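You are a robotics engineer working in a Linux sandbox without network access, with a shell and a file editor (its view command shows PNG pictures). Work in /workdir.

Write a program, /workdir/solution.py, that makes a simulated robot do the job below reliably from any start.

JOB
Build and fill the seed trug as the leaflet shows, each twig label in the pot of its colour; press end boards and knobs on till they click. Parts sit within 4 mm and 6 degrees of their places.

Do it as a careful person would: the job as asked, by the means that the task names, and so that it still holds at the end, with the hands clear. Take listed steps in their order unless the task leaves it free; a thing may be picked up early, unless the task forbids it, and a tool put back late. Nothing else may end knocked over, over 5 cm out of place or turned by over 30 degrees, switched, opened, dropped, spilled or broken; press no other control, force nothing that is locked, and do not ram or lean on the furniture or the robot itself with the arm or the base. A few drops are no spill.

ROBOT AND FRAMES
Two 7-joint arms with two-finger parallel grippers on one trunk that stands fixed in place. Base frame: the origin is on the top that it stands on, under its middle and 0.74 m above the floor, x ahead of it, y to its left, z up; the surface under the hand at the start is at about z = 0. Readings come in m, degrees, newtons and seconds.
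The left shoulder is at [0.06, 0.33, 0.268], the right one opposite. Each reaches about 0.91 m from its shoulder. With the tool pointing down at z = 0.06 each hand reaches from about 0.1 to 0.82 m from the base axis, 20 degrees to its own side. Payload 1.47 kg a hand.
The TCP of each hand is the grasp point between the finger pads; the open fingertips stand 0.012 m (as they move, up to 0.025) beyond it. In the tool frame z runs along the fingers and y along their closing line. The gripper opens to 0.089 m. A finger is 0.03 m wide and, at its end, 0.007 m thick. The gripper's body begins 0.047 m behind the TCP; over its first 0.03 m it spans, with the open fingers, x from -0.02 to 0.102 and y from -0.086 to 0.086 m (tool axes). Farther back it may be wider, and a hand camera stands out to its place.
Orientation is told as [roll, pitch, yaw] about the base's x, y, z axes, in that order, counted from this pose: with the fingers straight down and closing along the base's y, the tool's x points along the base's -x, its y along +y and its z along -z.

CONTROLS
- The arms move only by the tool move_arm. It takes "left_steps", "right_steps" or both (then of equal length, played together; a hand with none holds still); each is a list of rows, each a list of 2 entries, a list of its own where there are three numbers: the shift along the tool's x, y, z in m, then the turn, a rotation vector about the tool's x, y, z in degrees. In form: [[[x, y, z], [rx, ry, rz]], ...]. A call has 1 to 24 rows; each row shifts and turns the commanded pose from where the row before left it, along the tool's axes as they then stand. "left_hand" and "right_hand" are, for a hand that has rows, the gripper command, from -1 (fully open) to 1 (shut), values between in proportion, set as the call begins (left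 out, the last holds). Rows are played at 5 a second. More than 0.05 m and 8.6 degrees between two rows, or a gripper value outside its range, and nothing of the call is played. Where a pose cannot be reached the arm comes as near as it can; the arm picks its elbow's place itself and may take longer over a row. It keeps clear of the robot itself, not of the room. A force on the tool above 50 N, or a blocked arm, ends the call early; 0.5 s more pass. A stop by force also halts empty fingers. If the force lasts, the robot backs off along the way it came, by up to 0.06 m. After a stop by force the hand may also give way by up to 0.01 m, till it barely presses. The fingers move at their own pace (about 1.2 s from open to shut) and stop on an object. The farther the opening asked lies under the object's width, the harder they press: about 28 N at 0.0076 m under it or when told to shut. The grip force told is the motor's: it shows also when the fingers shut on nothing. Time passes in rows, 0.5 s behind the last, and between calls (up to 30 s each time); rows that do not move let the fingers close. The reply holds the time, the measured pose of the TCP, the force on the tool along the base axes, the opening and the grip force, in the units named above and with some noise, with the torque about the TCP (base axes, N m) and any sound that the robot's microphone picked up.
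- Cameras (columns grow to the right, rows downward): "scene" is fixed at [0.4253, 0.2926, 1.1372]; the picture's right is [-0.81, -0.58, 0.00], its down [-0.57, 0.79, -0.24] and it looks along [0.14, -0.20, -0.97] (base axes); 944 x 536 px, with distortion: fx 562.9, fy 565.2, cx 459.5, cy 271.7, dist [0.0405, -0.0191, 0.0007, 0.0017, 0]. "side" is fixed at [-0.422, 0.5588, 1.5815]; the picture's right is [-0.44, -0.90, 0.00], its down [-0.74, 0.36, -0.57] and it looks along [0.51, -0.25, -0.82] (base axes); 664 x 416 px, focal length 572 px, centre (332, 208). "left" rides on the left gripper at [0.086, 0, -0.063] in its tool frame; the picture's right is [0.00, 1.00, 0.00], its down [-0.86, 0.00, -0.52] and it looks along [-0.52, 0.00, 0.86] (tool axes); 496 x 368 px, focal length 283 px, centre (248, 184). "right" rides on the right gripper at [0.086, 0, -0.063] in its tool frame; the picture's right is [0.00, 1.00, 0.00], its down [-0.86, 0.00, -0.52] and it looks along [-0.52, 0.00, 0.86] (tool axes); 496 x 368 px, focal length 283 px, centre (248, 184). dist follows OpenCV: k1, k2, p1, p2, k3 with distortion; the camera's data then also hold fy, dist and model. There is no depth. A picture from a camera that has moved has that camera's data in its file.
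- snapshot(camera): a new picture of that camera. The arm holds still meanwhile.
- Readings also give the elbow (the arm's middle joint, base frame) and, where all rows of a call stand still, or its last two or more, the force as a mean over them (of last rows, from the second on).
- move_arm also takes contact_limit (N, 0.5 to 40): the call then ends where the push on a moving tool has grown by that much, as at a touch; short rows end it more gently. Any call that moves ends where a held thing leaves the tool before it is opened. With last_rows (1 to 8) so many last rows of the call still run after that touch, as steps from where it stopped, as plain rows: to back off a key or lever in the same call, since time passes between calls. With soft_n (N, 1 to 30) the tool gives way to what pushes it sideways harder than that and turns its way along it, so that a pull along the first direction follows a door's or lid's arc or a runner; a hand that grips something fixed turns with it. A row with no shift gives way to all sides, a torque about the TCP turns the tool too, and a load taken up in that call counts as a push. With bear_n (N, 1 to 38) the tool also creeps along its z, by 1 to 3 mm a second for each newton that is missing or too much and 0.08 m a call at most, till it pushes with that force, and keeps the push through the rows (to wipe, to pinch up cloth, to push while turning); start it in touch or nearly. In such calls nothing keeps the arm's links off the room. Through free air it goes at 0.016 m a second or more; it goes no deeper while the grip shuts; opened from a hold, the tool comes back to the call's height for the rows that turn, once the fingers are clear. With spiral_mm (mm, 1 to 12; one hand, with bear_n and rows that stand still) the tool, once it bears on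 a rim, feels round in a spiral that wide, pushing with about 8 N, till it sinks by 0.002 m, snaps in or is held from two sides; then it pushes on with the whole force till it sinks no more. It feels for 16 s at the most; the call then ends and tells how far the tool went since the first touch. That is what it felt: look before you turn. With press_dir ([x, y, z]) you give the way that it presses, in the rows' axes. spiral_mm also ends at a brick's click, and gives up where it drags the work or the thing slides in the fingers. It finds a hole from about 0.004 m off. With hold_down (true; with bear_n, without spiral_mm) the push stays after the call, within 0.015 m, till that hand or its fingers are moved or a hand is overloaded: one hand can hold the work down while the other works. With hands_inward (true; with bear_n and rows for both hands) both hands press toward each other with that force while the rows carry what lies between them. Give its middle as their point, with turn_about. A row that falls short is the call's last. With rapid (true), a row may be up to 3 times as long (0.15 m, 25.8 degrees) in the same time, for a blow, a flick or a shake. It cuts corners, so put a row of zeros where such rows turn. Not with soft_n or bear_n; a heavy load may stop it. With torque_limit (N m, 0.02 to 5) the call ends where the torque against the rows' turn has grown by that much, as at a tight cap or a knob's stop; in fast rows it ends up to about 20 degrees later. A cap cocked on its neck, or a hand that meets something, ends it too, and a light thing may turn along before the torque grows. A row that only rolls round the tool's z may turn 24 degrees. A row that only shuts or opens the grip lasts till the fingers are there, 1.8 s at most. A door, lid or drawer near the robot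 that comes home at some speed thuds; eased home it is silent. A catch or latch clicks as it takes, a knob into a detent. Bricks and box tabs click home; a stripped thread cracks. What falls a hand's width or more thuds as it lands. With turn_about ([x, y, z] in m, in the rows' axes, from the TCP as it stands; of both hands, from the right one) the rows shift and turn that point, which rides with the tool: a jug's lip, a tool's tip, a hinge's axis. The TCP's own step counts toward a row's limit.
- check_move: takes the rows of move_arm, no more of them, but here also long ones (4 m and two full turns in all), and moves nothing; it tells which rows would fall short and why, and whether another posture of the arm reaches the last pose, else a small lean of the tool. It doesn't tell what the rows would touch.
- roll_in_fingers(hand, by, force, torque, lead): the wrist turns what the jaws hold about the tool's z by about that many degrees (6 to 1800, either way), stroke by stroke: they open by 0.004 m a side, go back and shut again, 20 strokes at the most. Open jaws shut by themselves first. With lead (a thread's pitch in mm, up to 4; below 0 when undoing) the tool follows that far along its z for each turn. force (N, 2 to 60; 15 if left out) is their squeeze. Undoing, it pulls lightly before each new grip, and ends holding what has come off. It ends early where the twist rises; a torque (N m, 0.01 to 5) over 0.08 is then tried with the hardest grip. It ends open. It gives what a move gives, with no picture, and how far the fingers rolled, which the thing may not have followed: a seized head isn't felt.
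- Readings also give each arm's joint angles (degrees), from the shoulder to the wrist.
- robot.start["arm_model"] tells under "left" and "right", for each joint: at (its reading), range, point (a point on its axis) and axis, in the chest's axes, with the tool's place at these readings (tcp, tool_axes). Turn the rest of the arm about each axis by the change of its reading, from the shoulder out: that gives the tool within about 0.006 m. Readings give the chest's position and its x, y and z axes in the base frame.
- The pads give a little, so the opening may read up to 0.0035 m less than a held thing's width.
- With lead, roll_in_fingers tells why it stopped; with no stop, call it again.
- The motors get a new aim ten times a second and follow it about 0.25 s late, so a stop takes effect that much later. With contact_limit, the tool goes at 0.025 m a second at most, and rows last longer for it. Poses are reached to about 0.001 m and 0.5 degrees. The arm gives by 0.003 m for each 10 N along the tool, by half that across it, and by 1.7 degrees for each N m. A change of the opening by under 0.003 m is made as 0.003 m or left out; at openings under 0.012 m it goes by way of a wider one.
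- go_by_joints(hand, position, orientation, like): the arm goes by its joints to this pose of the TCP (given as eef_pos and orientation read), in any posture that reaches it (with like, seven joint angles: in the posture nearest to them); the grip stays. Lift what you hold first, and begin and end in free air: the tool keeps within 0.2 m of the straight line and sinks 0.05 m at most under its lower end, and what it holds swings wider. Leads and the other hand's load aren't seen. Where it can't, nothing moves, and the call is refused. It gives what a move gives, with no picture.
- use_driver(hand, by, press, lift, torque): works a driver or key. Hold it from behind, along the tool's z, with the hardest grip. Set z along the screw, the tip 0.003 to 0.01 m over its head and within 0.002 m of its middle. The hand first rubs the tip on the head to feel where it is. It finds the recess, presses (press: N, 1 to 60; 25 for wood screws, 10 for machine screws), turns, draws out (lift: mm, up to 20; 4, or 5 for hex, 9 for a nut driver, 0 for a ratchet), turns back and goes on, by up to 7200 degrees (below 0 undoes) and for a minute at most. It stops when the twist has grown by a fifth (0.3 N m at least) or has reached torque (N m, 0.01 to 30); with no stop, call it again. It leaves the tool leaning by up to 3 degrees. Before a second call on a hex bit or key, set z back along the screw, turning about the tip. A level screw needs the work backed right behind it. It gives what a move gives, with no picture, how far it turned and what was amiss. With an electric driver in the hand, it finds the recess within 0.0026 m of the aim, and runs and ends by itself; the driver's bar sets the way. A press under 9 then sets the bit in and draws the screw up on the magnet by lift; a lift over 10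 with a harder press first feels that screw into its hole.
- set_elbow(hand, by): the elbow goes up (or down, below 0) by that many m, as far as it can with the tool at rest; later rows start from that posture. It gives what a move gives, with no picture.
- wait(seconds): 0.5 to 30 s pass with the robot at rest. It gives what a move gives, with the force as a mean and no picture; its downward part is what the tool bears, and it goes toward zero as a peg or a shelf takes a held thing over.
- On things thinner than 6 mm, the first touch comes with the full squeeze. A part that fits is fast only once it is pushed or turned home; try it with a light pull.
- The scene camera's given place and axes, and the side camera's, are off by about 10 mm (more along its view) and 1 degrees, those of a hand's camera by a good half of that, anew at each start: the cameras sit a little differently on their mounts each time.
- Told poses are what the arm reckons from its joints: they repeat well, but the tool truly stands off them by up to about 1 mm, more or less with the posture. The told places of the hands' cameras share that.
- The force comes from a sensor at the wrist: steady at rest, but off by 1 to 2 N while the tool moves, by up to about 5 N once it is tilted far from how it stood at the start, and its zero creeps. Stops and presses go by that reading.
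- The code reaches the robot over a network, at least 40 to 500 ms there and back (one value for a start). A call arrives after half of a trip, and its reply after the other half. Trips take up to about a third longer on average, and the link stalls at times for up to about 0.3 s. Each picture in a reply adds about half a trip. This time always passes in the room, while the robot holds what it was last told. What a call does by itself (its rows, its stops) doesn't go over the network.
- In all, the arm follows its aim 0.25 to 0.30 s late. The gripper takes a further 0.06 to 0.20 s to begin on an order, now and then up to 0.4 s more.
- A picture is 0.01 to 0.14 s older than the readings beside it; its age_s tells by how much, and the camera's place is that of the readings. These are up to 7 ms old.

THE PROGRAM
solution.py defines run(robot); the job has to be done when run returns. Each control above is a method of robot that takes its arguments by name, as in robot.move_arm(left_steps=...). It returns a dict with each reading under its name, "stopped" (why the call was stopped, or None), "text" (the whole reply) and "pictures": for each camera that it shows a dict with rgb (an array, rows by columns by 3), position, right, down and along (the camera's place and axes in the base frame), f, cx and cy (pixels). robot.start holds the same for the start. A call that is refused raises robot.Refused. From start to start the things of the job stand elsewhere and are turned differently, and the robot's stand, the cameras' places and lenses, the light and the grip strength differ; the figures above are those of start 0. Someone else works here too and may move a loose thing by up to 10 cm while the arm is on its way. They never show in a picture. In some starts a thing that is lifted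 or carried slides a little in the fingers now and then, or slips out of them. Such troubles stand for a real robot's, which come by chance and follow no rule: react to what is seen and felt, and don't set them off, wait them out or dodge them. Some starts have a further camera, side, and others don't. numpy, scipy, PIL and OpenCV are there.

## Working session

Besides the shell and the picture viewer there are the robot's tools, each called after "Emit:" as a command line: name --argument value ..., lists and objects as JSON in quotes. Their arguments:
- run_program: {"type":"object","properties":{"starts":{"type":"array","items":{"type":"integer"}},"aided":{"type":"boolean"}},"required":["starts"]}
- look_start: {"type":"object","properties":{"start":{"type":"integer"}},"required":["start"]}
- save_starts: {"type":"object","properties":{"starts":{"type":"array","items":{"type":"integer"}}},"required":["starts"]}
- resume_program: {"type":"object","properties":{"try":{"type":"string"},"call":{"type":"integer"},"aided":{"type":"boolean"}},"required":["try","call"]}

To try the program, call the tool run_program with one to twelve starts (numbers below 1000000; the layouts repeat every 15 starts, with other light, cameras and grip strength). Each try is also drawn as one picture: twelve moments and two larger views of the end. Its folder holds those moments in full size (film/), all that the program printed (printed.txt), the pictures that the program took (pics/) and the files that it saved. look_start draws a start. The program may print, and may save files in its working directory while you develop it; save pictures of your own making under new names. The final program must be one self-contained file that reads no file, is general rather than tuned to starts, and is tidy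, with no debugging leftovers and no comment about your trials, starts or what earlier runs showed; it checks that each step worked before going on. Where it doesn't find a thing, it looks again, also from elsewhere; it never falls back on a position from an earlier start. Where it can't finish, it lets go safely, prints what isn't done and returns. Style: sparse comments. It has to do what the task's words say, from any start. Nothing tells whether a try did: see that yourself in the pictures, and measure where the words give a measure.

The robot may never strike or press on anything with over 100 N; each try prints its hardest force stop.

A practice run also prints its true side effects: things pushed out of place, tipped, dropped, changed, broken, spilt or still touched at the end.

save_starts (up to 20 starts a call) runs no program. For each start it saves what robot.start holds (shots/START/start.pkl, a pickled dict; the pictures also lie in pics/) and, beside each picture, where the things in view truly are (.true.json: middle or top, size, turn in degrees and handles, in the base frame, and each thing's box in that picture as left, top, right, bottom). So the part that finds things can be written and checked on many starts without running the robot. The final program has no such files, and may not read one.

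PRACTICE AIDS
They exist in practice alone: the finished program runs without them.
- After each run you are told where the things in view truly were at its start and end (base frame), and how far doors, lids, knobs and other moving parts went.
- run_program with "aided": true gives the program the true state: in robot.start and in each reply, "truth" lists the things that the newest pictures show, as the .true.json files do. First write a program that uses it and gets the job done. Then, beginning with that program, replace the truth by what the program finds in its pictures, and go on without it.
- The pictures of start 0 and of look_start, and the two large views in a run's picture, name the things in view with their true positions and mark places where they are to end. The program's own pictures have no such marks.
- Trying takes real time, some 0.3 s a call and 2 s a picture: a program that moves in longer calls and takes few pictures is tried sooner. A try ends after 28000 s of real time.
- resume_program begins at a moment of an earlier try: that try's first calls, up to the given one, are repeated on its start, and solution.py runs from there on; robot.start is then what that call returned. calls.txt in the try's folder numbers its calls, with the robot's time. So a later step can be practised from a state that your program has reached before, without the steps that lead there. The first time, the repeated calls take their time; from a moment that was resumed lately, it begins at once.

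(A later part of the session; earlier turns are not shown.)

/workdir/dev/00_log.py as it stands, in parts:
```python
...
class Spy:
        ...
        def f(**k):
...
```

```bash
cd /workdir && cat L.sh brief.sh tr.py; grep -n "DROPPED knob" runs/032_start0/*.txt | head; ls runs/032_start0
```

```text
#!/bin/bash
# L.sh RUN from to [width]
awk -v a=$2 -v b=$3 '($1>=a && $1<=b)' runs/$1*/log.txt | sed -E 's/ cpu[0-9.]+//; s/\(the readings are.*//; s/; the commanded.*//; s/stopped in row [0-9]+ \([a-z]+ hand\): //; s/ +\. +/ /; s/, /,/g; s/ +/ /g' | { if [ -z "$Q" ]; then sed -E 's/q \[[^]]*\] ?//'; else cat; fi; } | cut -c1-${4:-170}
#!/bin/bash
grep -E "plan_for|LEFT|FITS|SAY|HELD|spot|meeting|NOWATCH|explore|heard|find_again|NONE|left the|missing|spira|REFUSED" runs/$1*/log.txt | sed -E 's/np.float64\(([0-9]\.[0-9]{0,2})[0-9]*\)/\1/; s/ cpu[0-9.]+//' | cut -c1-${2:-170}
"""tr.py RUN name from to : true poses of a thing as they changed"""
import sys,glob,pickle
T=pickle.load(open(glob.glob(f'runs/{sys.argv[1]}*')[0]+'/truth.pkl','rb')); seen=set()
for c in sorted(T):
    if int(sys.argv[3])<=c<=int(sys.argv[4]):
        for t in T[c]:
            k=str(t[1:])
            if sys.argv[2] in t[0] and k not in seen: seen.add(k); print(c,k,end='; ')
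print()
runs/032_start0/printed.txt:10:knob: DROPPED knob tilt 40
runs/032_start0/printed.txt:13:knob: DROPPED knob tilt 0
calls.txt
film
film.png
log.txt
pics
printed.txt
snaps.pkl
solution.py
truth.pkl
world.pkl
```

```bash
cd /workdir && ./brief.sh 032_start0 150 | awk '$1>480' | head -120; python3 tr.py 032_start0 floor 0 1000 | cut -c1-1500
```

```text
481 FITS red label True [1.9 0.2 -0.4 | -0.2 -1.2 0.0]
481 plan_for yellow label right tilt 0 cost 0.3 (88.4 50.7 4.8 y173.1 l0.1) 
485 find_again slat rack True (186.5 -66.9 -0.0 y174.0 l0.0)
487 find_again slat rack False (186.1 -70.7 -0.1 y174.0 l0.0)
491 HELD yellow label slide [-1.7 -0.1 1.2 | 0.0 -0.8 0.0] sup [[0.85, 46.0]]
497 HELD yellow label slide [0.9 -0.0 -3.3 | -0.0 0.1 0.0] sup [[0.9, 49.0], [0.67, 46.0]] carrier [0.6 -0.1 -0.0 | 0.0 0.0 0.1] [[0.8, 30.0], [0.96, 
500 HELD yellow label slide [3.3 -0.2 -3.2 | 0.1 -2.2 -0.0] sup [[0.83, 47.0], [0.85, 46.0]] carrier [0.3 -0.1 0.0 | 0.0 0.0 -0.1] [[0.79, 28.0], [0.7
503 HELD yellow label slide [1.9 -0.2 -3.3 | 0.0 -0.8 0.0] sup [[0.88, 48.0], [0.76, 46.0]] carrier [-0.1 0.3 -0.0 | 0.0 0.0 -0.1] [[0.79, 28.0], [0.7
506 HELD yellow label slide [1.8 -0.2 -3.6 | 0.0 -1.0 -0.0] sup [[0.88, 48.0], [0.77, 47.0]] carrier [0.0 -0.3 -0.0 | 0.0 0.0 -0.1] [[0.64, 28.0], [0.
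508 insert LEFT [0.5 -0.3 -2.8 | -0.1 -0.1 -0.0]
512 FITS yellow label True [1.6 -0.0 0.8 | -0.2 -1.1 0.0]
512 plan_for blue label right tilt 0 cost 0.1 (287.0 26.6 4.6 y173.1 l0.1) 
522 HELD blue label slide [1.3 -0.1 1.9 | 0.0 -1.7 0.0] sup [[0.81, 47.0]]
530 spot blue label n2 0.67 (383.8 4.0 1.9 y-127.9 l71.4) None
533 spot blue label n3 0.68 (383.9 4.3 2.2 y-114.9 l71.2) None
533 plan_for blue label left tilt 75 cost 12.3 (383.9 4.3 2.2 y-118.4 l71.2) 
543 HELD blue label slide [-1.1 0.2 1.0 | -0.0 0.2 0.1] sup [[0.76, 25.0]]
550 HELD blue label slide [-0.7 0.1 -0.1 | 0.0 -0.0 0.1] sup [[0.66, 62.0], [0.58, 26.0]] carrier [0.6 0.1 0.0 | 0.0 0.0 0.0] [[0.7, 30.0], [0.0, 0.0]
553 HELD blue label slide [1.2 0.2 -1.1 | 0.0 0.3 0.1] sup [[0.71, 63.0], [0.74, 27.0]] carrier [-0.3 -0.0 -0.0 | 0.0 0.0 0.0] [[0.68, 28.0], [0.0, 0.
556 insert LEFT [1.4 -0.6 -0.5 | 0.1 -0.1 0.4]
560 FITS blue label True [0.4 -0.6 -0.5 | -0.0 -0.1 0.0]
560 plan_for purple label right tilt 0 cost 0.3 (128.0 45.7 4.7 y172.6 l0.1) 
570 HELD purple label slide [-2.1 -0.1 4.2 | -0.0 -1.3 0.0] sup [[0.85, 48.0]]
578 HELD purple label slide [-1.0 -0.1 2.5 | 0.0 0.7 0.0] sup [[0.75, 52.0], [0.73, 48.0]] carrier [0.2 -0.8 -0.0 | -0.0 -0.0 -0.1] [[0.69, 39.0], [0.
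581 HELD purple label slide [0.9 -0.2 -2.9 | 0.1 -0.8 -0.0] sup [[0.85, 48.0], [0.67, 46.0]] carrier [0.1 0.1 0.0 | -0.0 0.0 0.1] [[0.65, 37.0], [0.74
584 HELD purple label slide [0.7 -0.1 -2.8 | 0.0 -0.7 0.0] sup [[0.75, 48.0], [0.72, 46.0]] carrier [-0.0 0.0 0.0 | -0.0 0.0 0.1] [[0.57, 37.0], [0.78
586 insert LEFT [1.2 0.1 -2.1 | 0.0 0.0 0.0]
590 FITS purple label True [-0.0 -0.1 -0.5 | -0.0 -0.7 -0.0]
590 plan_for white label right tilt 0 cost 0.3 (167.7 40.6 4.7 y172.6 l0.1) 
593 find_again leaflet False (490.3 -302.7 -0.5 y-179.9 l0.1)
599 HELD white label slide [-0.6 -0.1 1.4 | -0.0 -0.9 -0.0] sup [[0.9, 48.0]]
610 spot white label n2 0.63 (140.4 198.7 1.3 y83.8 l87.2) None
612 spot white label n3 0.73 (140.3 196.7 0.8 y84.2 l85.8) None
612 plan_for white label right tilt 75 cost 8.5 (140.3 196.7 0.8 y-95.0 l85.8) 
622 find_again white label True (138.7 189.8 0.8 y-90.4 l85.8)
622 plan_for white label right tilt 75 cost 8.2 (138.6 189.8 0.8 y-90.4 l85.8) 
628   . move r 1 right=1 t1252 [212.5, 188.5, 35.4] F [0.4, 0.3, 0.5] w0.0 q [66, 31, 5, 108, 11, 45, -114]  stopped in row 1 (right hand): the held t
637 spot white label n2 0.76 (142.0 199.6 4.5 y-3.2 l90.0) None
642 spot white label n3 0.75 (142.1 199.6 4.5 y-1.8 l90.0) None
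642 plan_for white label right tilt 75 cost 8.5 (142.1 199.6 4.5 y-93.3 l90.0) 
653 HELD white label slide [-2.4 -0.0 1.8 | -0.0 2.4 0.1] sup [[0.81, 52.0]]
659 HELD white label slide [0.4 -0.3 -0.4 | 0.0 -2.8 -0.0] sup [[0.74, 61.0], [0.75, 52.0]] carrier [0.9 -1.3 -0.1 | -0.0 0.0 -0.1] [[0.9, 31.0], [0.0
662 HELD white label slide [2.8 -0.3 0.7 | 0.1 -2.6 -0.1] sup [[0.78, 65.0], [0.8, 54.0]] carrier [0.2 -0.2 0.1 | -0.0 0.0 0.1] [[0.93, 30.0], [1.0, 1
665 insert LEFT [1.4 1.2 0.3 | 0.0 -0.1 -0.0]
669 FITS white label True [-0.1 -0.3 -0.6 | -0.3 -0.3 0.0]
669 plan_for green label right tilt 0 cost 0.2 (247.0 30.3 4.7 y172.6 l0.1) 
682 spot green label n2 0.70 (245.4 29.5 5.2 y-48.1 l6.9) None
685 spot green label n3 0.70 (245.0 29.5 5.9 y-91.7 l7.6) None
685 plan_for green label left tilt 0 cost 0.2 (245.0 29.5 5.9 y172.7 l7.6) 
694 HELD green label slide [-0.3 -0.3 1.6 | 0.0 -1.3 0.0] sup [[0.79, 53.0]]
701 find_again slat rack False (186.1 -70.7 -0.1 y174.0 l0.0)
701 HELD green label slide [0.4 -0.3 -1.9 | 0.0 0.2 0.0] sup [[0.88, 49.0], [0.72, 53.0]] carrier [-0.1 -0.2 -0.0 | 0.0 0.0 -0.0] [[0.75, 8.0], [0.83,
704 HELD green label slide [0.2 -0.4 -1.5 | 0.0 0.4 0.0] sup [[0.78, 50.0], [0.74, 53.0]] carrier [-0.1 -0.2 -0.0 | 0.0 0.0 0.0] [[0.57, 7.0], [0.58, 
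707 insert LEFT [0.4 0.6 -1.7 | 0.5 -0.0 -0.0]
711 FITS green label True [2.1 -0.9 -0.4 | -0.2 -0.8 0.0]
711 plan_for handle right tilt 10 cost 0.9 (777.7 -158.5 -0.2 y0.8 l0.0) 
720 HELD handle slide [0.0 -0.1 0.6 | 0.0 -0.2 -0.1] sup [[1.0, 32.0]]
737 find_again leaflet False (490.3 -302.7 -0.5 y-179.9 l0.1)
737 spot handle n2 0.92 (788.6 -179.3 -0.0 y7.6 l0.0) None
741 spot handle n3 0.94 (788.1 -179.5 -0.1 y7.6 l0.0) None
741 plan_for handle right tilt 10 cost 1.2 (788.1 -179.5 -0.1 y-172.4 l0.0) 
751 HELD handle slide [-0.2 -0.1 0.8 | 0.0 0.1 -0.2] sup [[1.0, 32.0]]
756 HELD handle slide [-0.8 0.1 2.1 | 0.3 0.3 -0.1] sup [[0.91, 68.0], [0.97, 31.0]] carrier [0.2 0.5 0.0 | 0.0 -0.0 -0.1] [[0.65, 634.0], [0.75, 428.
759 HELD handle slide [-0.7 -0.0 2.1 | 0.2 0.4 -0.1] sup [[0.94, 72.0], [1.0, 32.0]] carrier [-0.1 0.1 0.0 | -0.0 -0.0 0.0] [[0.65, 635.0], [0.76, 416
760 insert LEFT [0.3 0.1 -0.3 | 0.0 0.1 0.1]
764 FITS handle True [-0.8 0.0 -0.4 | -0.8 0.0 -0.1]
764 plan_for knob right tilt 0 cost 1.8 (349.8 -66.2 -0.1 y-8.8 l0.0) 
774 HELD knob slide [-0.8 -0.2 0.5 | 0.0 -0.1 0.0] sup [[1.0, 17.0]]
781 spot knob n2 0.84 (356.0 70.5 19.9 y44.2 l180.0) None
785 spot knob n3 0.84 (355.5 72.5 -0.0 y-2.3 l0.0) None
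785 plan_for knob left tilt 10 cost 3.4 (355.5 72.5 -0.0 y-168.7 l0.0) 
799 HELD knob slide [-0.9 0.3 0.5 | -0.0 -0.1 -0.0] sup [[0.57, 21.0]]
805 HELD knob slide [-0.0 -0.0 0.2 | 0.0 -0.1 -0.0] sup [[0.93, 15.0], [0.64, 22.0]] carrier [-0.1 -0.1 -0.0 | 0.0 0.0 -0.1] [[0.72, 603.0], [0.78, 38
808 HELD knob slide [-0.2 -0.2 0.2 | 0.0 -0.0 0.0] sup [[1.0, 16.0], [0.55, 22.0]] carrier [0.1 -0.0 -0.0 | -0.0 0.0 -0.0] [[0.74, 603.0], [0.73, 428.
810 insert LEFT [-0.6 -0.6 -0.6 | 0.1 0.2 -0.0]
812   . move l 8 bear_=17 soft_=1.5 t1632 [614.2, 17.9, 165.1] F [0.4, 0.4, 16.1] w19.0 q [32, 40, 0, 69, -8, 75, -58]  heard: snap
816 FITS knob True [-0.8 0.4 -0.3 | 0.7 -0.0 -0.0]
816 plan_for knob left tilt 20 cost 4.0 (144.1 -210.5 0.1 y-0.4 l0.0) 
822 find_again knob True (137.1 -204.9 0.1 y-2.1 l0.0)
822 plan_for knob left tilt 10 cost 3.5 (137.1 -204.9 0.1 y-2.1 l0.0) 
824 find_again knob True (64.1 -154.2 0.2 y3.6 l0.0)
824 plan_for knob left tilt 0 cost 1.6 (64.2 -154.2 0.2 y3.6 l0.0) 
835 HELD knob slide [0.1 -0.2 0.1 | 0.0 -0.1 0.0] sup [[0.86, 21.0]]
850 spot knob n2 0.84 (36.5 -127.4 0.1 y2.4 l0.0) None
861 spot knob n3 0.87 (37.9 -126.2 20.0 y26.6 l180.0) None
867 spot knob n2 0.77 (32.8 -125.3 0.0 y-3.1 l0.0) None
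871 spot knob n3 0.84 (37.9 -125.7 20.0 y-132.1 l180.0) None
877 spot knob n2 0.83 (39.4 -126.7 0.1 y0.5 l0.0) None
881 spot knob n3 0.89 (38.0 -126.1 0.3 y2.6 l0.0) None
881 plan_for knob left tilt 0 cost 3.0 (38.0 -126.1 0.3 y72.2 l0.0) 
882 explore 24
894 HELD knob slide [1.9 -0.3 -2.2 | 0.0 0.0 -0.0] sup [[0.85, 20.0]]
901 HELD knob slide [0.6 -0.1 -2.1 | 0.0 0.0 0.0] sup [[0.6, 15.0], [0.48, 21.0]] carrier [-0.2 0.0 0.0 | 0.0 0.0 -0.0] [[0.65, 420.0], [0.81, 271.0]]
904 HELD knob slide [2.3 -0.5 -4.3 | 0.0 -0.0 -0.0] sup [[0.92, 13.0], [0.47, 19.0]] carrier [-0.1 -0.1 -0.0 | 0.0 0.0 -0.1] [[0.65, 420.0], [0.81, 20
909   . move l 8 bear_=9 spira=3 t1900 [404.6, 20.0, 173.9] F [-4.7, -0.6, 7.2] w19.7 q [54, 2, -13, 124, 1, 53, 13]  the left tool went since the fir
913 HELD knob slide [0.7 -0.4 -7.8 | 0.0 -0.0 -0.0] sup [[0.81, 16.0], [1.0, 19.0]] carrier [0.0 0.2 0.0 | 0.0 0.0 0.0] [[0.65, 420.0], [0.75, 212.0]]
916 HELD knob slide [0.6 -0.5 -7.9 | 0.0 -0.1 -0.0] sup [[1.0, 11.0], [1.0, 19.0]] carrier [0.0 0.0 0.0 | 0.0 0.0 -0.1] [[0.65, 417.0], [0.77, 191.0]]
920   . move l 8 bear_=9 spira=3 t1926 [405.7, 21.1, 163.5] F [-0.2, -0.9, 0.0] w19.7 q [52, 3, -10, 124, 0, 53, 14]  the left tool went since the fir
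920 insert LEFT [1.6 -1.4 -4.0 | 0.6 -0.3 0.0]
928 FITS knob True [-1.7 -1.8 1.9 | 1.0 -1.0 0.0]
7 ([0.509, 0.02, 0.016], 0.0, 0); 93 ([0.509, 0.021, 0.016], 0.0, 0); 927 ([0.5, 0.022, 0.016], -3.0, 0); 980 ([0.493, 0.023, 0.016], -6.0, 0); 
```

```bash
cd /workdir && cat t_v.py; ./L.sh 032_start0 903 940 200; ls runs/032_start0/pics | tail -40 | tr '\n' ' '
```

```text
"""t_v.py RUN call[:after] ...  overlays the belief (at that call, or at a later picture) on the pictures"""
from lab import *
r=Run(sys.argv[1]); ims=[]; S=float(os.environ.get('S',1.3))
for c in sys.argv[2:]:
    c,_,w=c.partition(':'); v=r.view(int(c),w if w=='final' else int(w) if w and w!='x' else None)
    ims.append(draw(v,[] if w=='x' else r.bench.things,1.0 if v.size[0]>600 else S))
sheet(ims,'v/a.png',cols=int(os.environ.get('C',2)) if len(ims)>1 else 1)
903 PIC right
904 PIC left
904 HELD knob slide [2.3 -0.5 -4.3 | 0.0 -0.0 -0.0] sup [[0.92,13.0],[0.47,19.0]] carrier [-0.1 -0.1 -0.0 | 0.0 0.0 -0.1] [[0.65,420.0],[0.81,201.0]]
905 move l 5 conta=6 t1877 [403.1,21.6,178.6] F [-0.5,-0.6,-1.2] w19.7 
906 move l 13 conta=5 t1879 [402.2,21.2,177.1] F [-0.5,-0.2,0.1] w19.7 TOUCH
907 move l 8 bear_=9 soft_=1.5 t1881 [402.6,20.9,177.0] F [-1.7,0.3,8.6] w19.7 
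908 move l 12 conta=5 t1882 [403.3,20.7,175.8] F [-0.2,-1.0,-1.3] w19.7 TOUCH
909 move l 8 bear_=9 spira=3 t1900 [404.6,20.0,173.9] F [-4.7,-0.6,7.2] w19.7 the left tool went since the first touch: [0.0011,-0.0003,-0.0011]
910 move l 11 conta=5 t1901 [406.3,20.2,172.6] F [-0.2,-0.7,-0.7] w19.7 TOUCH
911 move l 5 t1903 [406.0,22.6,180.7] F [-0.5,-1.0,-1.6] w19.7 
912 PIC right
913 PIC left
913 HELD knob slide [0.7 -0.4 -7.8 | 0.0 -0.0 -0.0] sup [[0.81,16.0],[1.0,19.0]] carrier [0.0 0.2 0.0 | 0.0 0.0 0.0] [[0.65,420.0],[0.75,212.0]]
914 move l 6 conta=6 t1906 [404.2,20.0,175.6] F [-0.3,-0.8,-0.8] w19.7 
915 PIC right
916 PIC left
916 HELD knob slide [0.6 -0.5 -7.9 | 0.0 -0.1 -0.0] sup [[1.0,11.0],[1.0,19.0]] carrier [0.0 0.0 0.0 | 0.0 0.0 -0.1] [[0.65,417.0],[0.77,191.0]]
917 move l 13 conta=5 t1908 [402.9,19.8,173.4] F [0.4,-1.2,0.0] w19.7 TOUCH
918 move l 8 bear_=9 soft_=1.5 t1910 [404.6,19.1,172.8] F [-0.2,-1.5,7.9] w19.7 
919 move l 12 conta=5 t1912 [404.0,20.2,173.1] F [0.7,-2.3,0.6] w19.7 TOUCH
920 move l 8 bear_=9 spira=3 t1926 [405.7,21.1,163.5] F [-0.2,-0.9,0.0] w19.7 the left tool went since the first touch: [0.0017,0.0012,-0.0096] | it sank and bears again,or is held from two sides
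920 insert LEFT [1.6 -1.4 -4.0 | 0.6 -0.3 0.0]
921 move l 8 bear_=12 soft_=1.5 t1928 [405.8,21.0,163.3] F [-1.8,-1.1,11.7] w19.7 
922 move l 8 bear_=17 soft_=1.5 t1931 [405.8,21.0,163.2] F [-1.7,0.6,18.2] w19.7 
923 move l 8 bear_=21 soft_=1.5 t1933 [405.7,21.0,163.2] F [-1.7,0.0,21.0] w19.7 
924 move l 8 bear_=25 soft_=1.5 t1935 [405.7,21.0,163.2] F [-2.5,0.2,25.4] w19.7 
925 move l 1 left_=0.36 t1936 [405.6,21.2,163.4] F [-0.9,-0.9,-1.2] w28.6 
926 move l 9 t1939 [401.1,25.6,198.7] F [-0.6,-0.7,-1.4] w28.6 
927 PIC right
928 PIC left
928 FITS knob True [-1.7 -1.8 1.9 | 1.0 -1.0 0.0]
929 move l 1 left_=1 t1941 [401.0,25.6,198.5] F [-0.7,-0.7,-1.4] w0.0 
930 go_b l 0 t1943 [403.0,21.7,234.1] F [-0.6,-0.9,-1.5] w0.0 miss9 
931 move l 12 conta=5 t1947 [403.7,21.5,193.2] F [-0.5,-0.8,-0.7] w0.0 
932 move l 11 conta=5 t1949 [403.2,21.7,186.7] F [-0.2,-0.5,-0.9] w0.0 TOUCH
933 move l 8 bear_=14 soft_=1.5 t1951 [401.6,22.2,184.6] F [0.2,-1.0,3.6] w0.0 
934 move l 8 bear_=20 soft_=1.5 t1953 [400.3,23.0,182.1] F [-1.6,0.5,20.1] w0.0 
935 move l 8 bear_=26 soft_=1.5 t1956 [400.1,23.2,182.0] F [-1.5,-0.6,25.4] w0.0 
936 move l 8 bear_=32 soft_=1.5 t1958 [399.8,23.3,181.9] F [-1.3,0.0,31.9] w0.0 
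937 move l 8 bear_=38 soft_=1.5 t1960 [399.5,23.5,181.9] F [-0.1,-0.1,37.4] w0.0 
938 move l 9 t1962 [392.7,29.7,207.1] F [-0.1,-0.8,-1.3] w0.0 
939 go_b l 0 t1964 [403.9,21.8,235.2] F [-0.4,-0.5,-1.8] w0.0 miss8 
940 move l 12 conta=5 t1967 [403.2,21.6,192.0] F [-0.5,-0.6,-1.1] w0.0 
922_left.json 922_left.png 923_left.json 923_left.png 929_right.json 929_right.png 933_right.json 933_right.png 935_right.json 935_right.png 939_right.json 939_right.png 943_left.json 943_left.png 950_left.json 950_left.png 953_left.json 953_left.png 957_left.json 957_left.png 963_right.json 963_right.png 964_left.json 964_left.png 966_right.json 966_right.png 967_left.json 967_left.png 975_right.json 975_right.png 976_left.json 976_left.png 978_right.json 978_right.png 979_left.json 979_left.png 990_right.json 990_right.png 991_left.json 991_left.png 
```

```bash
cd /workdir && python3 - <<'E'
from PIL import Image
import glob
fs=sorted(glob.glob('runs/032_start0/pics/*.png'))
print([f.split('/')[-1] for f in fs[-24:]])
sel=[f for f in fs if f.split('/')[-1][:3] in ('939','953','957','966','978','990')]
ims=[Image.open(f).convert('RGB') for f in sel]
W=Image.new('RGB',(496*3,368*2))
for k,i in enumerate(ims): W.paste(i,(k%3*496,k//3*368))
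W.save('v/a.png')
E
```

```text
['892_left.png', '896_left.png', '905_right.png', '911_left.png', '922_left.png', '923_left.png', '929_right.png', '933_right.png', '935_right.png', '939_right.png', '943_left.png', '950_left.png', '953_left.png', '957_left.png', '963_right.png', '964_left.png', '966_right.png', '967_left.png', '975_right.png', '976_left.png', '978_right.png', '979_left.png', '990_right.png', '991_left.png']
```

View /workdir/v/a.png

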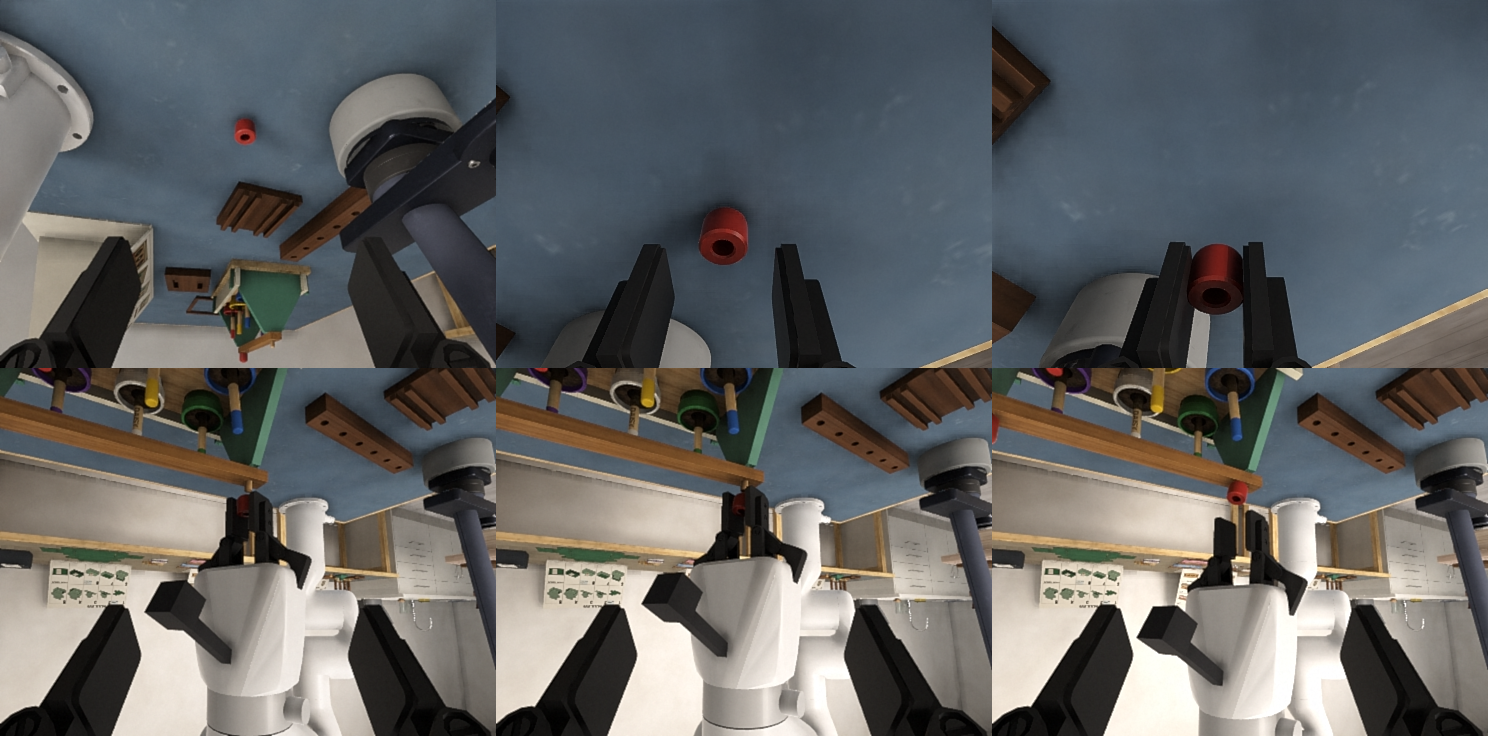

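```bash
cd /workdir && grep -l "slipped" runs/*/printed.txt | while read f; do d=$(dirname $f); echo "$d: $(grep -v DROPPED $f | grep slipped | tr '\n' ';' | cut -c1-160)"; done; echo; grep -h "left the tool" runs/0[23]*/log.txt | grep -v "w0.0" | cut -c1-150 | head -30; ls runs | wc -l
```

```text
runs/015_start3: 168 the blue pot slipped out of the left hand;
runs/020_start33: 433 blue pot: the blue pot slipped out of the left hand;
runs/022_start43: pot plate: the pot plate slipped out of the left hand;handle: the handle slipped out of the right hand;
runs/023_start32: green pot: the green pot slipped out of the left hand;
runs/023_start38: green pot: the green pot slipped out of the left hand;
runs/030_start47: yellow pot: the yellow pot slipped out of the right hand;
runs/030_start50: slat: the slat slipped out of the left hand;
runs/030_start55: end board: the end board slipped out of the right hand;
runs/031_start13: slat: the slat slipped out of the left hand;
runs/032_start0: purple pot: the purple pot slipped out of the right hand;
runs/032_start11: purple label: the purple label slipped out of the right hand;

433   . move l 11  t925 [130.3, -193.4, 129.4] F [0.2, 0.1, -0.7] w28.8 q [78, 13, 3, 121, 8, 38, 141]  stopped in row 10 (left hand): the held thing 
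361   . move l 11  t740 [899.2, 134.5, 91.4] F [-0.5, -0.7, -0.2] w26.5 q [13, 71, 0, 52, 0, 7, 1]  stopped in row 5 (left hand): the held thing left 
343   . move l 11  t696 [554.9, 165.8, 129.5] F [-0.5, 0.2, 0.2] w25.4 q [18, 16, 1, 114, 0, 50, 38]  hardest press of base, trunk or arm so far: 33 N
219   . move r 11  t464 [442.3, 182.8, 129.2] F [0.3, -0.4, 0.0] w36.3 q [52, 38, 2, 79, -1, 62, 101]  stopped in row 9 (right hand): the held thing l
 67   . move l 1 left_=-1 t179 [455.4, 212.0, 214.0] F [-0.4, 0.1, 0.0] w19.3 q [15, -9, 1, 129, 0, 61, 32]  stopped in row 1 (right hand): the held t
319   . move r 1 right=1 t907 [620.4, -7.8, 256.9] F [-1.7, -1.4, -0.4] w8.0 q [33, 30, -1, 74, -7, 70, 50]  stopped in row 1 (left hand): the held th
320   . move r 14  t908 [620.1, -8.0, 276.2] F [-1.0, 1.1, -0.7] w8.0 q [33, 30, -1, 71, -7, 73, 50]  stopped in row 3 (left hand): the held thing lef
307   . move r 11  t641 [215.9, 152.8, 116.1] F [0.6, 0.0, -0.1] w16.0 q [70, 15, 2, 118, 0, 47, 76]  stopped in row 7 (right hand): the held thing le
107
```

```bash
cd /workdir && ./brief.sh 032_start3 170 | head -60; ./brief.sh 032_start4 170 | grep -E "spot|plan|meet"; ./brief.sh 032_start13 170 | grep -E "spot|plan|meet|SAY"
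```

```text
 24 find_again pot plate False (737.3 12.7 8.9 y14.7 l0.0)
 26 plan_for end board right tilt 0 cost 1.0 (492.0 -82.8 17.9 y170.6 l0.1) 
 35 HELD end board slide [2.8 0.1 3.5 | -0.0 -1.9 0.0] sup [[0.94, 36.0]]
 41 find_again end rack False (487.1 -108.7 -0.0 y170.6 l0.0)
 44 find_again end rack False (487.1 -108.7 -0.0 y170.6 l0.0)
 44 find_again knob False (257.4 -167.7 -0.0 y-2.3 l0.0)
 44 spot end board n2 0.80 (478.2 -43.0 10.9 y170.4 l47.4) None
 49 spot end board n3 0.81 (478.4 -43.3 10.9 y-9.6 l47.4) None
 49 plan_for end board right tilt 20 cost 2.1 (482.7 -135.3 18.0 y170.6 l0.0) 
 52 find_again end rack False (487.1 -108.7 -0.0 y170.6 l0.0)
 56 spot end rack n2 0.45 (487.4 -109.1 0.0 y170.5 l0.0) None
 58 spot end rack n3 0.47 (487.3 -109.0 0.0 y170.6 l0.0) None
 60 spot end rack n4 0.52 (487.2 -109.5 0.1 y170.6 l0.0) None
 65 spot end rack n5 0.30 (479.0 -166.4 0.1 y-6.8 l0.0) None
 67 spot end rack n6 0.24 (482.3 -123.7 -0.0 y177.4 l0.0) None
 79 spot end rack n2 0.34 (487.0 -110.3 -0.0 y170.7 l0.0) None
 82 spot end rack n3 0.48 (487.0 -110.9 0.0 y170.8 l0.0) None
 89 spot end rack n4 0.48 (487.3 -110.5 0.1 y170.7 l0.0) None
 92 spot end rack n5 0.51 (487.3 -110.2 0.1 y170.7 l0.0) None
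 95 spot end rack n6 0.52 (487.2 -109.8 0.1 y170.6 l0.0) None
103 spot end rack n2 0.45 (487.5 -109.3 0.0 y170.6 l0.0) None
105 spot end rack n3 0.44 (487.3 -110.0 0.0 y170.5 l0.0) None
107 spot end rack n4 0.30 (482.0 -124.2 -0.1 y177.3 l0.0) None
112 spot end rack n5 0.47 (487.4 -110.2 0.1 y170.6 l0.0) None
119 spot end rack n6 0.47 (487.4 -109.9 0.1 y170.5 l0.0) None
147 find_again floor True (457.8 106.0 0.0 y-88.8 l0.1)
147 find_again leaflet False (490.6 -303.1 -0.2 y180.0 l0.1)
147 find_again handle False (854.7 -226.3 -0.2 y-0.1 l0.0)
152 find_again floor True (457.4 105.7 0.0 y-88.8 l0.1)
152 find_again leaflet False (490.6 -303.1 -0.2 y180.0 l0.1)
152 find_again handle False (854.7 -226.3 -0.2 y-0.1 l0.0)
152 find_again end board False (478.1 -42.1 10.9 y170.5 l47.3)
182 spot end rack n2 0.46 (487.3 -109.3 0.0 y170.3 l0.0) None
186 spot end rack n3 0.38 (487.2 -109.8 0.0 y170.6 l0.0) None
192 spot end rack n4 0.47 (487.1 -110.2 0.1 y170.7 l0.0) None
194 spot end rack n5 0.50 (487.0 -109.8 0.1 y170.6 l0.0) None
196 spot end rack n6 0.51 (487.2 -109.7 0.0 y170.7 l0.0) None
199 spot end rack n7 0.51 (487.7 -110.2 0.1 y170.6 l0.0) None
214 spot end rack n2 0.43 (487.3 -110.6 0.0 y171.1 l0.0) None
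216 spot end rack n3 0.47 (487.2 -109.6 -0.0 y170.7 l0.0) None
219 spot end rack n4 0.53 (487.0 -110.5 0.1 y170.8 l0.0) None
223 spot end rack n5 0.52 (487.2 -110.1 0.1 y170.7 l0.0) None
225 find_again end board False (479.2 -43.5 10.8 y170.5 l47.3)
225 spot end rack n6 0.55 (487.2 -110.0 0.2 y170.7 l0.0) None
231 spot end rack n7 0.56 (487.4 -110.5 0.2 y170.7 l0.0) None
239 spot end rack n2 0.49 (487.1 -111.4 0.0 y170.8 l0.0) None
247 spot end rack n3 0.48 (487.4 -110.6 0.0 y170.8 l0.0) None
253 spot end rack n4 0.47 (487.3 -110.6 0.1 y170.7 l0.0) None
258 spot end rack n5 0.45 (487.8 -110.4 0.1 y170.6 l0.0) None
263 spot end rack n6 0.45 (487.6 -110.1 0.1 y170.6 l0.0) None
266 spot end rack n7 0.47 (487.2 -110.3 0.1 y170.7 l0.0) None
293 find_again leaflet False (492.1 -307.8 -0.1 y-177.9 l0.1)
293 find_again handle False (854.2 -224.9 -0.3 y-0.1 l0.0)
293 find_again end board True (502.9 -121.2 10.9 y177.2 l47.4)
297 find_again end board True (479.0 -43.9 10.9 y170.6 l47.4)
299 find_again leaflet False (492.1 -307.8 -0.1 y-177.9 l0.1)
299 find_again handle False (854.2 -224.9 -0.3 y-0.1 l0.0)
299 find_again end board False (479.0 -43.9 10.9 y170.6 l47.4)
312 find_again leaflet False (492.1 -307.8 -0.1 y-177.9 l0.1)
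315 find_again knob False (202.9 -193.0 -0.0 y3.6 l0.0)
 30 plan_for end board left tilt 0 cost 0.9 (521.0 -94.7 17.9 y3.1 l0.1) 
 57 plan_for end board right tilt 0 cost 0.5 (524.2 -148.4 17.8 y3.1 l0.1) 
 93 plan_for slat left tilt 0 cost 1.4 (209.1 -125.0 12.3 y12.4 l0.0) 
119 spot slat n2 0.86 (214.7 -140.0 23.9 y-165.9 l126.7) None
122 spot slat n3 0.88 (215.0 -140.0 23.8 y-165.8 l126.7) None
122 plan_for slat left tilt 0 cost 1.5 (198.2 -74.0 12.3 y12.4 l0.0) 
148 spot slat n2 0.89 (189.7 -53.6 4.0 y-173.5 l90.0) None
151 spot slat n3 0.87 (189.7 -53.5 4.0 y-173.5 l90.0) None
151 plan_for slat left tilt 90 cost 8.9 (189.7 -53.5 4.0 y-173.5 l90.0) 
165 meeting l (400.0 100.0 220.0 y165.0 l0.0) c0.4 d82
206 spot slat n2 0.87 (215.3 -141.6 24.5 y-166.2 l127.8) None
211 spot slat n3 0.87 (215.6 -141.2 24.2 y-166.2 l127.3) None
214 spot slat n2 0.38 (214.9 -135.1 4.0 y13.9 l90.0) None
216 spot slat n3 0.86 (215.6 -140.9 24.0 y-166.2 l126.9) None
223 spot slat n4 0.88 (215.5 -140.9 24.0 y-166.2 l127.0) None
228 spot slat n2 0.84 (215.4 -141.5 24.4 y-166.2 l127.3) None
233 spot slat n3 0.83 (215.6 -141.0 24.2 y-166.2 l127.1) None
236 spot slat n2 0.82 (215.9 -140.8 24.3 y-166.1 l126.9) None
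241 spot slat n3 0.86 (215.8 -141.0 24.1 y-166.2 l127.1) None
 34 plan_for end board left tilt 30 cost 2.1 (595.9 -120.0 17.8 y-1.3 l0.0) 
 62 plan_for end board right tilt 0 cost 0.4 (594.0 -174.2 17.8 y-1.2 l0.0) 
 98 plan_for slat right tilt 0 cost 1.4 (299.9 -43.3 11.6 y9.4 l0.1) 
119 spot slat n2 0.90 (284.0 14.3 4.0 y3.7 l90.0) None
123 spot slat n3 0.88 (282.8 13.8 4.0 y3.7 l90.0) None
123 plan_for slat left tilt 0 cost 1.3 (309.0 -94.7 11.7 y9.5 l0.1) 
139 spot slat n2 0.84 (308.3 -82.2 16.5 y-170.6 l72.4) None
145 spot slat n3 0.79 (307.9 -82.2 16.0 y9.4 l73.1) None
145 plan_for slat left tilt 90 cost 7.5 (307.9 -82.2 16.0 y-170.6 l73.1) 
155 meeting l (400.0 100.0 220.0 y165.0 l0.0) c0.4 d85
195 spot slat n2 0.93 (283.6 14.5 4.0 y3.7 l90.0) None
201 spot slat n3 0.95 (282.7 14.3 4.0 y3.7 l90.0) None
207 spot slat n2 0.92 (281.6 14.4 4.0 y3.6 l90.0) None
209 spot slat n3 0.94 (281.5 14.2 4.0 y3.6 l90.0) None
213 spot slat n2 0.94 (282.1 13.7 4.0 y3.7 l90.0) None
215 spot slat n3 0.95 (281.9 13.8 4.0 y3.7 l90.0) None
218 spot slat n2 0.91 (281.7 13.7 4.0 y3.7 l90.0) None
220 spot slat n3 0.93 (281.5 13.7 4.0 y3.7 l90.0) None
```

```bash
cd /workdir && cat lab.py; C=2 python3 t_v.py 032_start3 52:52 56:52 58:52 60:52
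```

```text
import sys,time,json,glob,pickle,os
exec(open('/workdir/main.py').read()); exec(open('/workdir/dev/00_log.py').read())
from PIL import Image
from tools import load_cam,sheet
ST0=pickle.load(open('/workdir/shots/0/start.pkl','rb'))
def body_of(st,q=None):
    out=[MAST]
    for h in HANDS:
        arm=Arm(st['arm_model'][h],st['chest position'])
        j=st[h+'_joint angles'] if q is None else q[h]
        out+=arm.links(j)+[arm.column,hand_boxes(FULL_OPENING).at(arm.tool(j))]
    return join(out)
def draw(view,things,S=1.0,crop=None,gamma=0.75,body=False):
    im=cv2.resize((255*(view.rgb/255)**gamma).astype(np.uint8),None,fx=S,fy=S,interpolation=cv2.INTER_CUBIC)
    if body:
        m=cv2.resize(view.free_of(view.body),im.shape[1::-1],interpolation=cv2.INTER_NEAREST)
        im[cv2.morphologyEx(m,cv2.MORPH_GRADIENT,np.ones((2,2)))>0]=(255,255,0)
    for t in things:
        e,o=view.visible_edges(t,solids(things,t))
        for u,k in zip((view.project(e['point'])+.5)*S-.5,o):
            cv2.circle(im,(int(round(u[0])),int(round(u[1]))),int(S>=1.9),(255,0,255) if k else (0,255,255),-1)
    if crop: im=im[max(0,int(crop[1]*S)):int(crop[3]*S),max(0,int(crop[0]*S)):int(crop[2]*S)]
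    return im
class Run:
    """Replays the pictures of a run offline."""
    class Refused(Exception): pass
    def __init__(s,name):
        s.dir=glob.glob(f'/workdir/runs/{name}*')[0]; s.snaps,s.final=pickle.load(open(s.dir+'/snaps.pkl','rb')); s.start=ST0
        s.files=sorted(f for f in glob.glob(s.dir+'/pics/*.png') if not os.path.basename(f).startswith('000'))
        s.files.sort(key=lambda f:int(os.path.basename(f).split('_')[0])); s.calls=sorted(s.snaps); s.files=s.files[-len(s.calls):]; s.bench=Bench(s)
    def snapshot(s,camera): return {'pictures':{camera:load_cam(s.files[s.calls.index(s.call)])}}
    def view(s,call,world=None):
        s.call=call; name,d=s.snaps[call]; b=s.bench
        if world!='keep': _thaw(b,d if world is None else s.final if world=='final' else s.snaps[world][1])
        b.state=d['state']
        return _pic(b,next((h for h in b.hands if h.name==name),None))
def residuals(pairs,things,round_=False,reach=2.5):
    """pairs: (view,thing). Prints the median outward miss (mm) of each edge."""
    G={}
    for v,t in pairs:
        e,o=v.visible_edges(t,solids(things,t))
        if not len(e): continue
        px,n,w=v.match(e,o,reach); d=np.linalg.norm(e['point']-v.eye,axis=1)
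        m=((px-v.project(e['point']))*n).sum(1)*d/v.lens[0,0]*1e3; l=placed(e,inverse(t.pose))
        for q,al,f,oo,mm,ww,dd in zip(l['point']*1e3,l['along'],l['faces'],o,m,w,d):
            if ww<.3 or dd>.4: continue
            if round_: key=('ring' if abs(al[2])<.01 else 'side',round(float(q[2]),1),round(float(np.hypot(*q[:2])),1),'out' if oo else 'in')
            else: key=tuple('*' if abs(a)>.1 else str(round(abs(x) if i<2 else x,1)) for i,(x,a) in enumerate(zip(q,al)))+('out' if oo else 'in',)
            G.setdefault(key,[]).append(mm)
    for k in sorted(G):
        if len(G[k])>=10: print(k,len(G[k]),'%.2f ±%.2f'%(np.median(G[k]),1.5*np.median(abs(G[k]-np.median(G[k])))),end=' ; ')
    print()
__all__=[k for k in list(globals()) if not k.startswith('__')]
```

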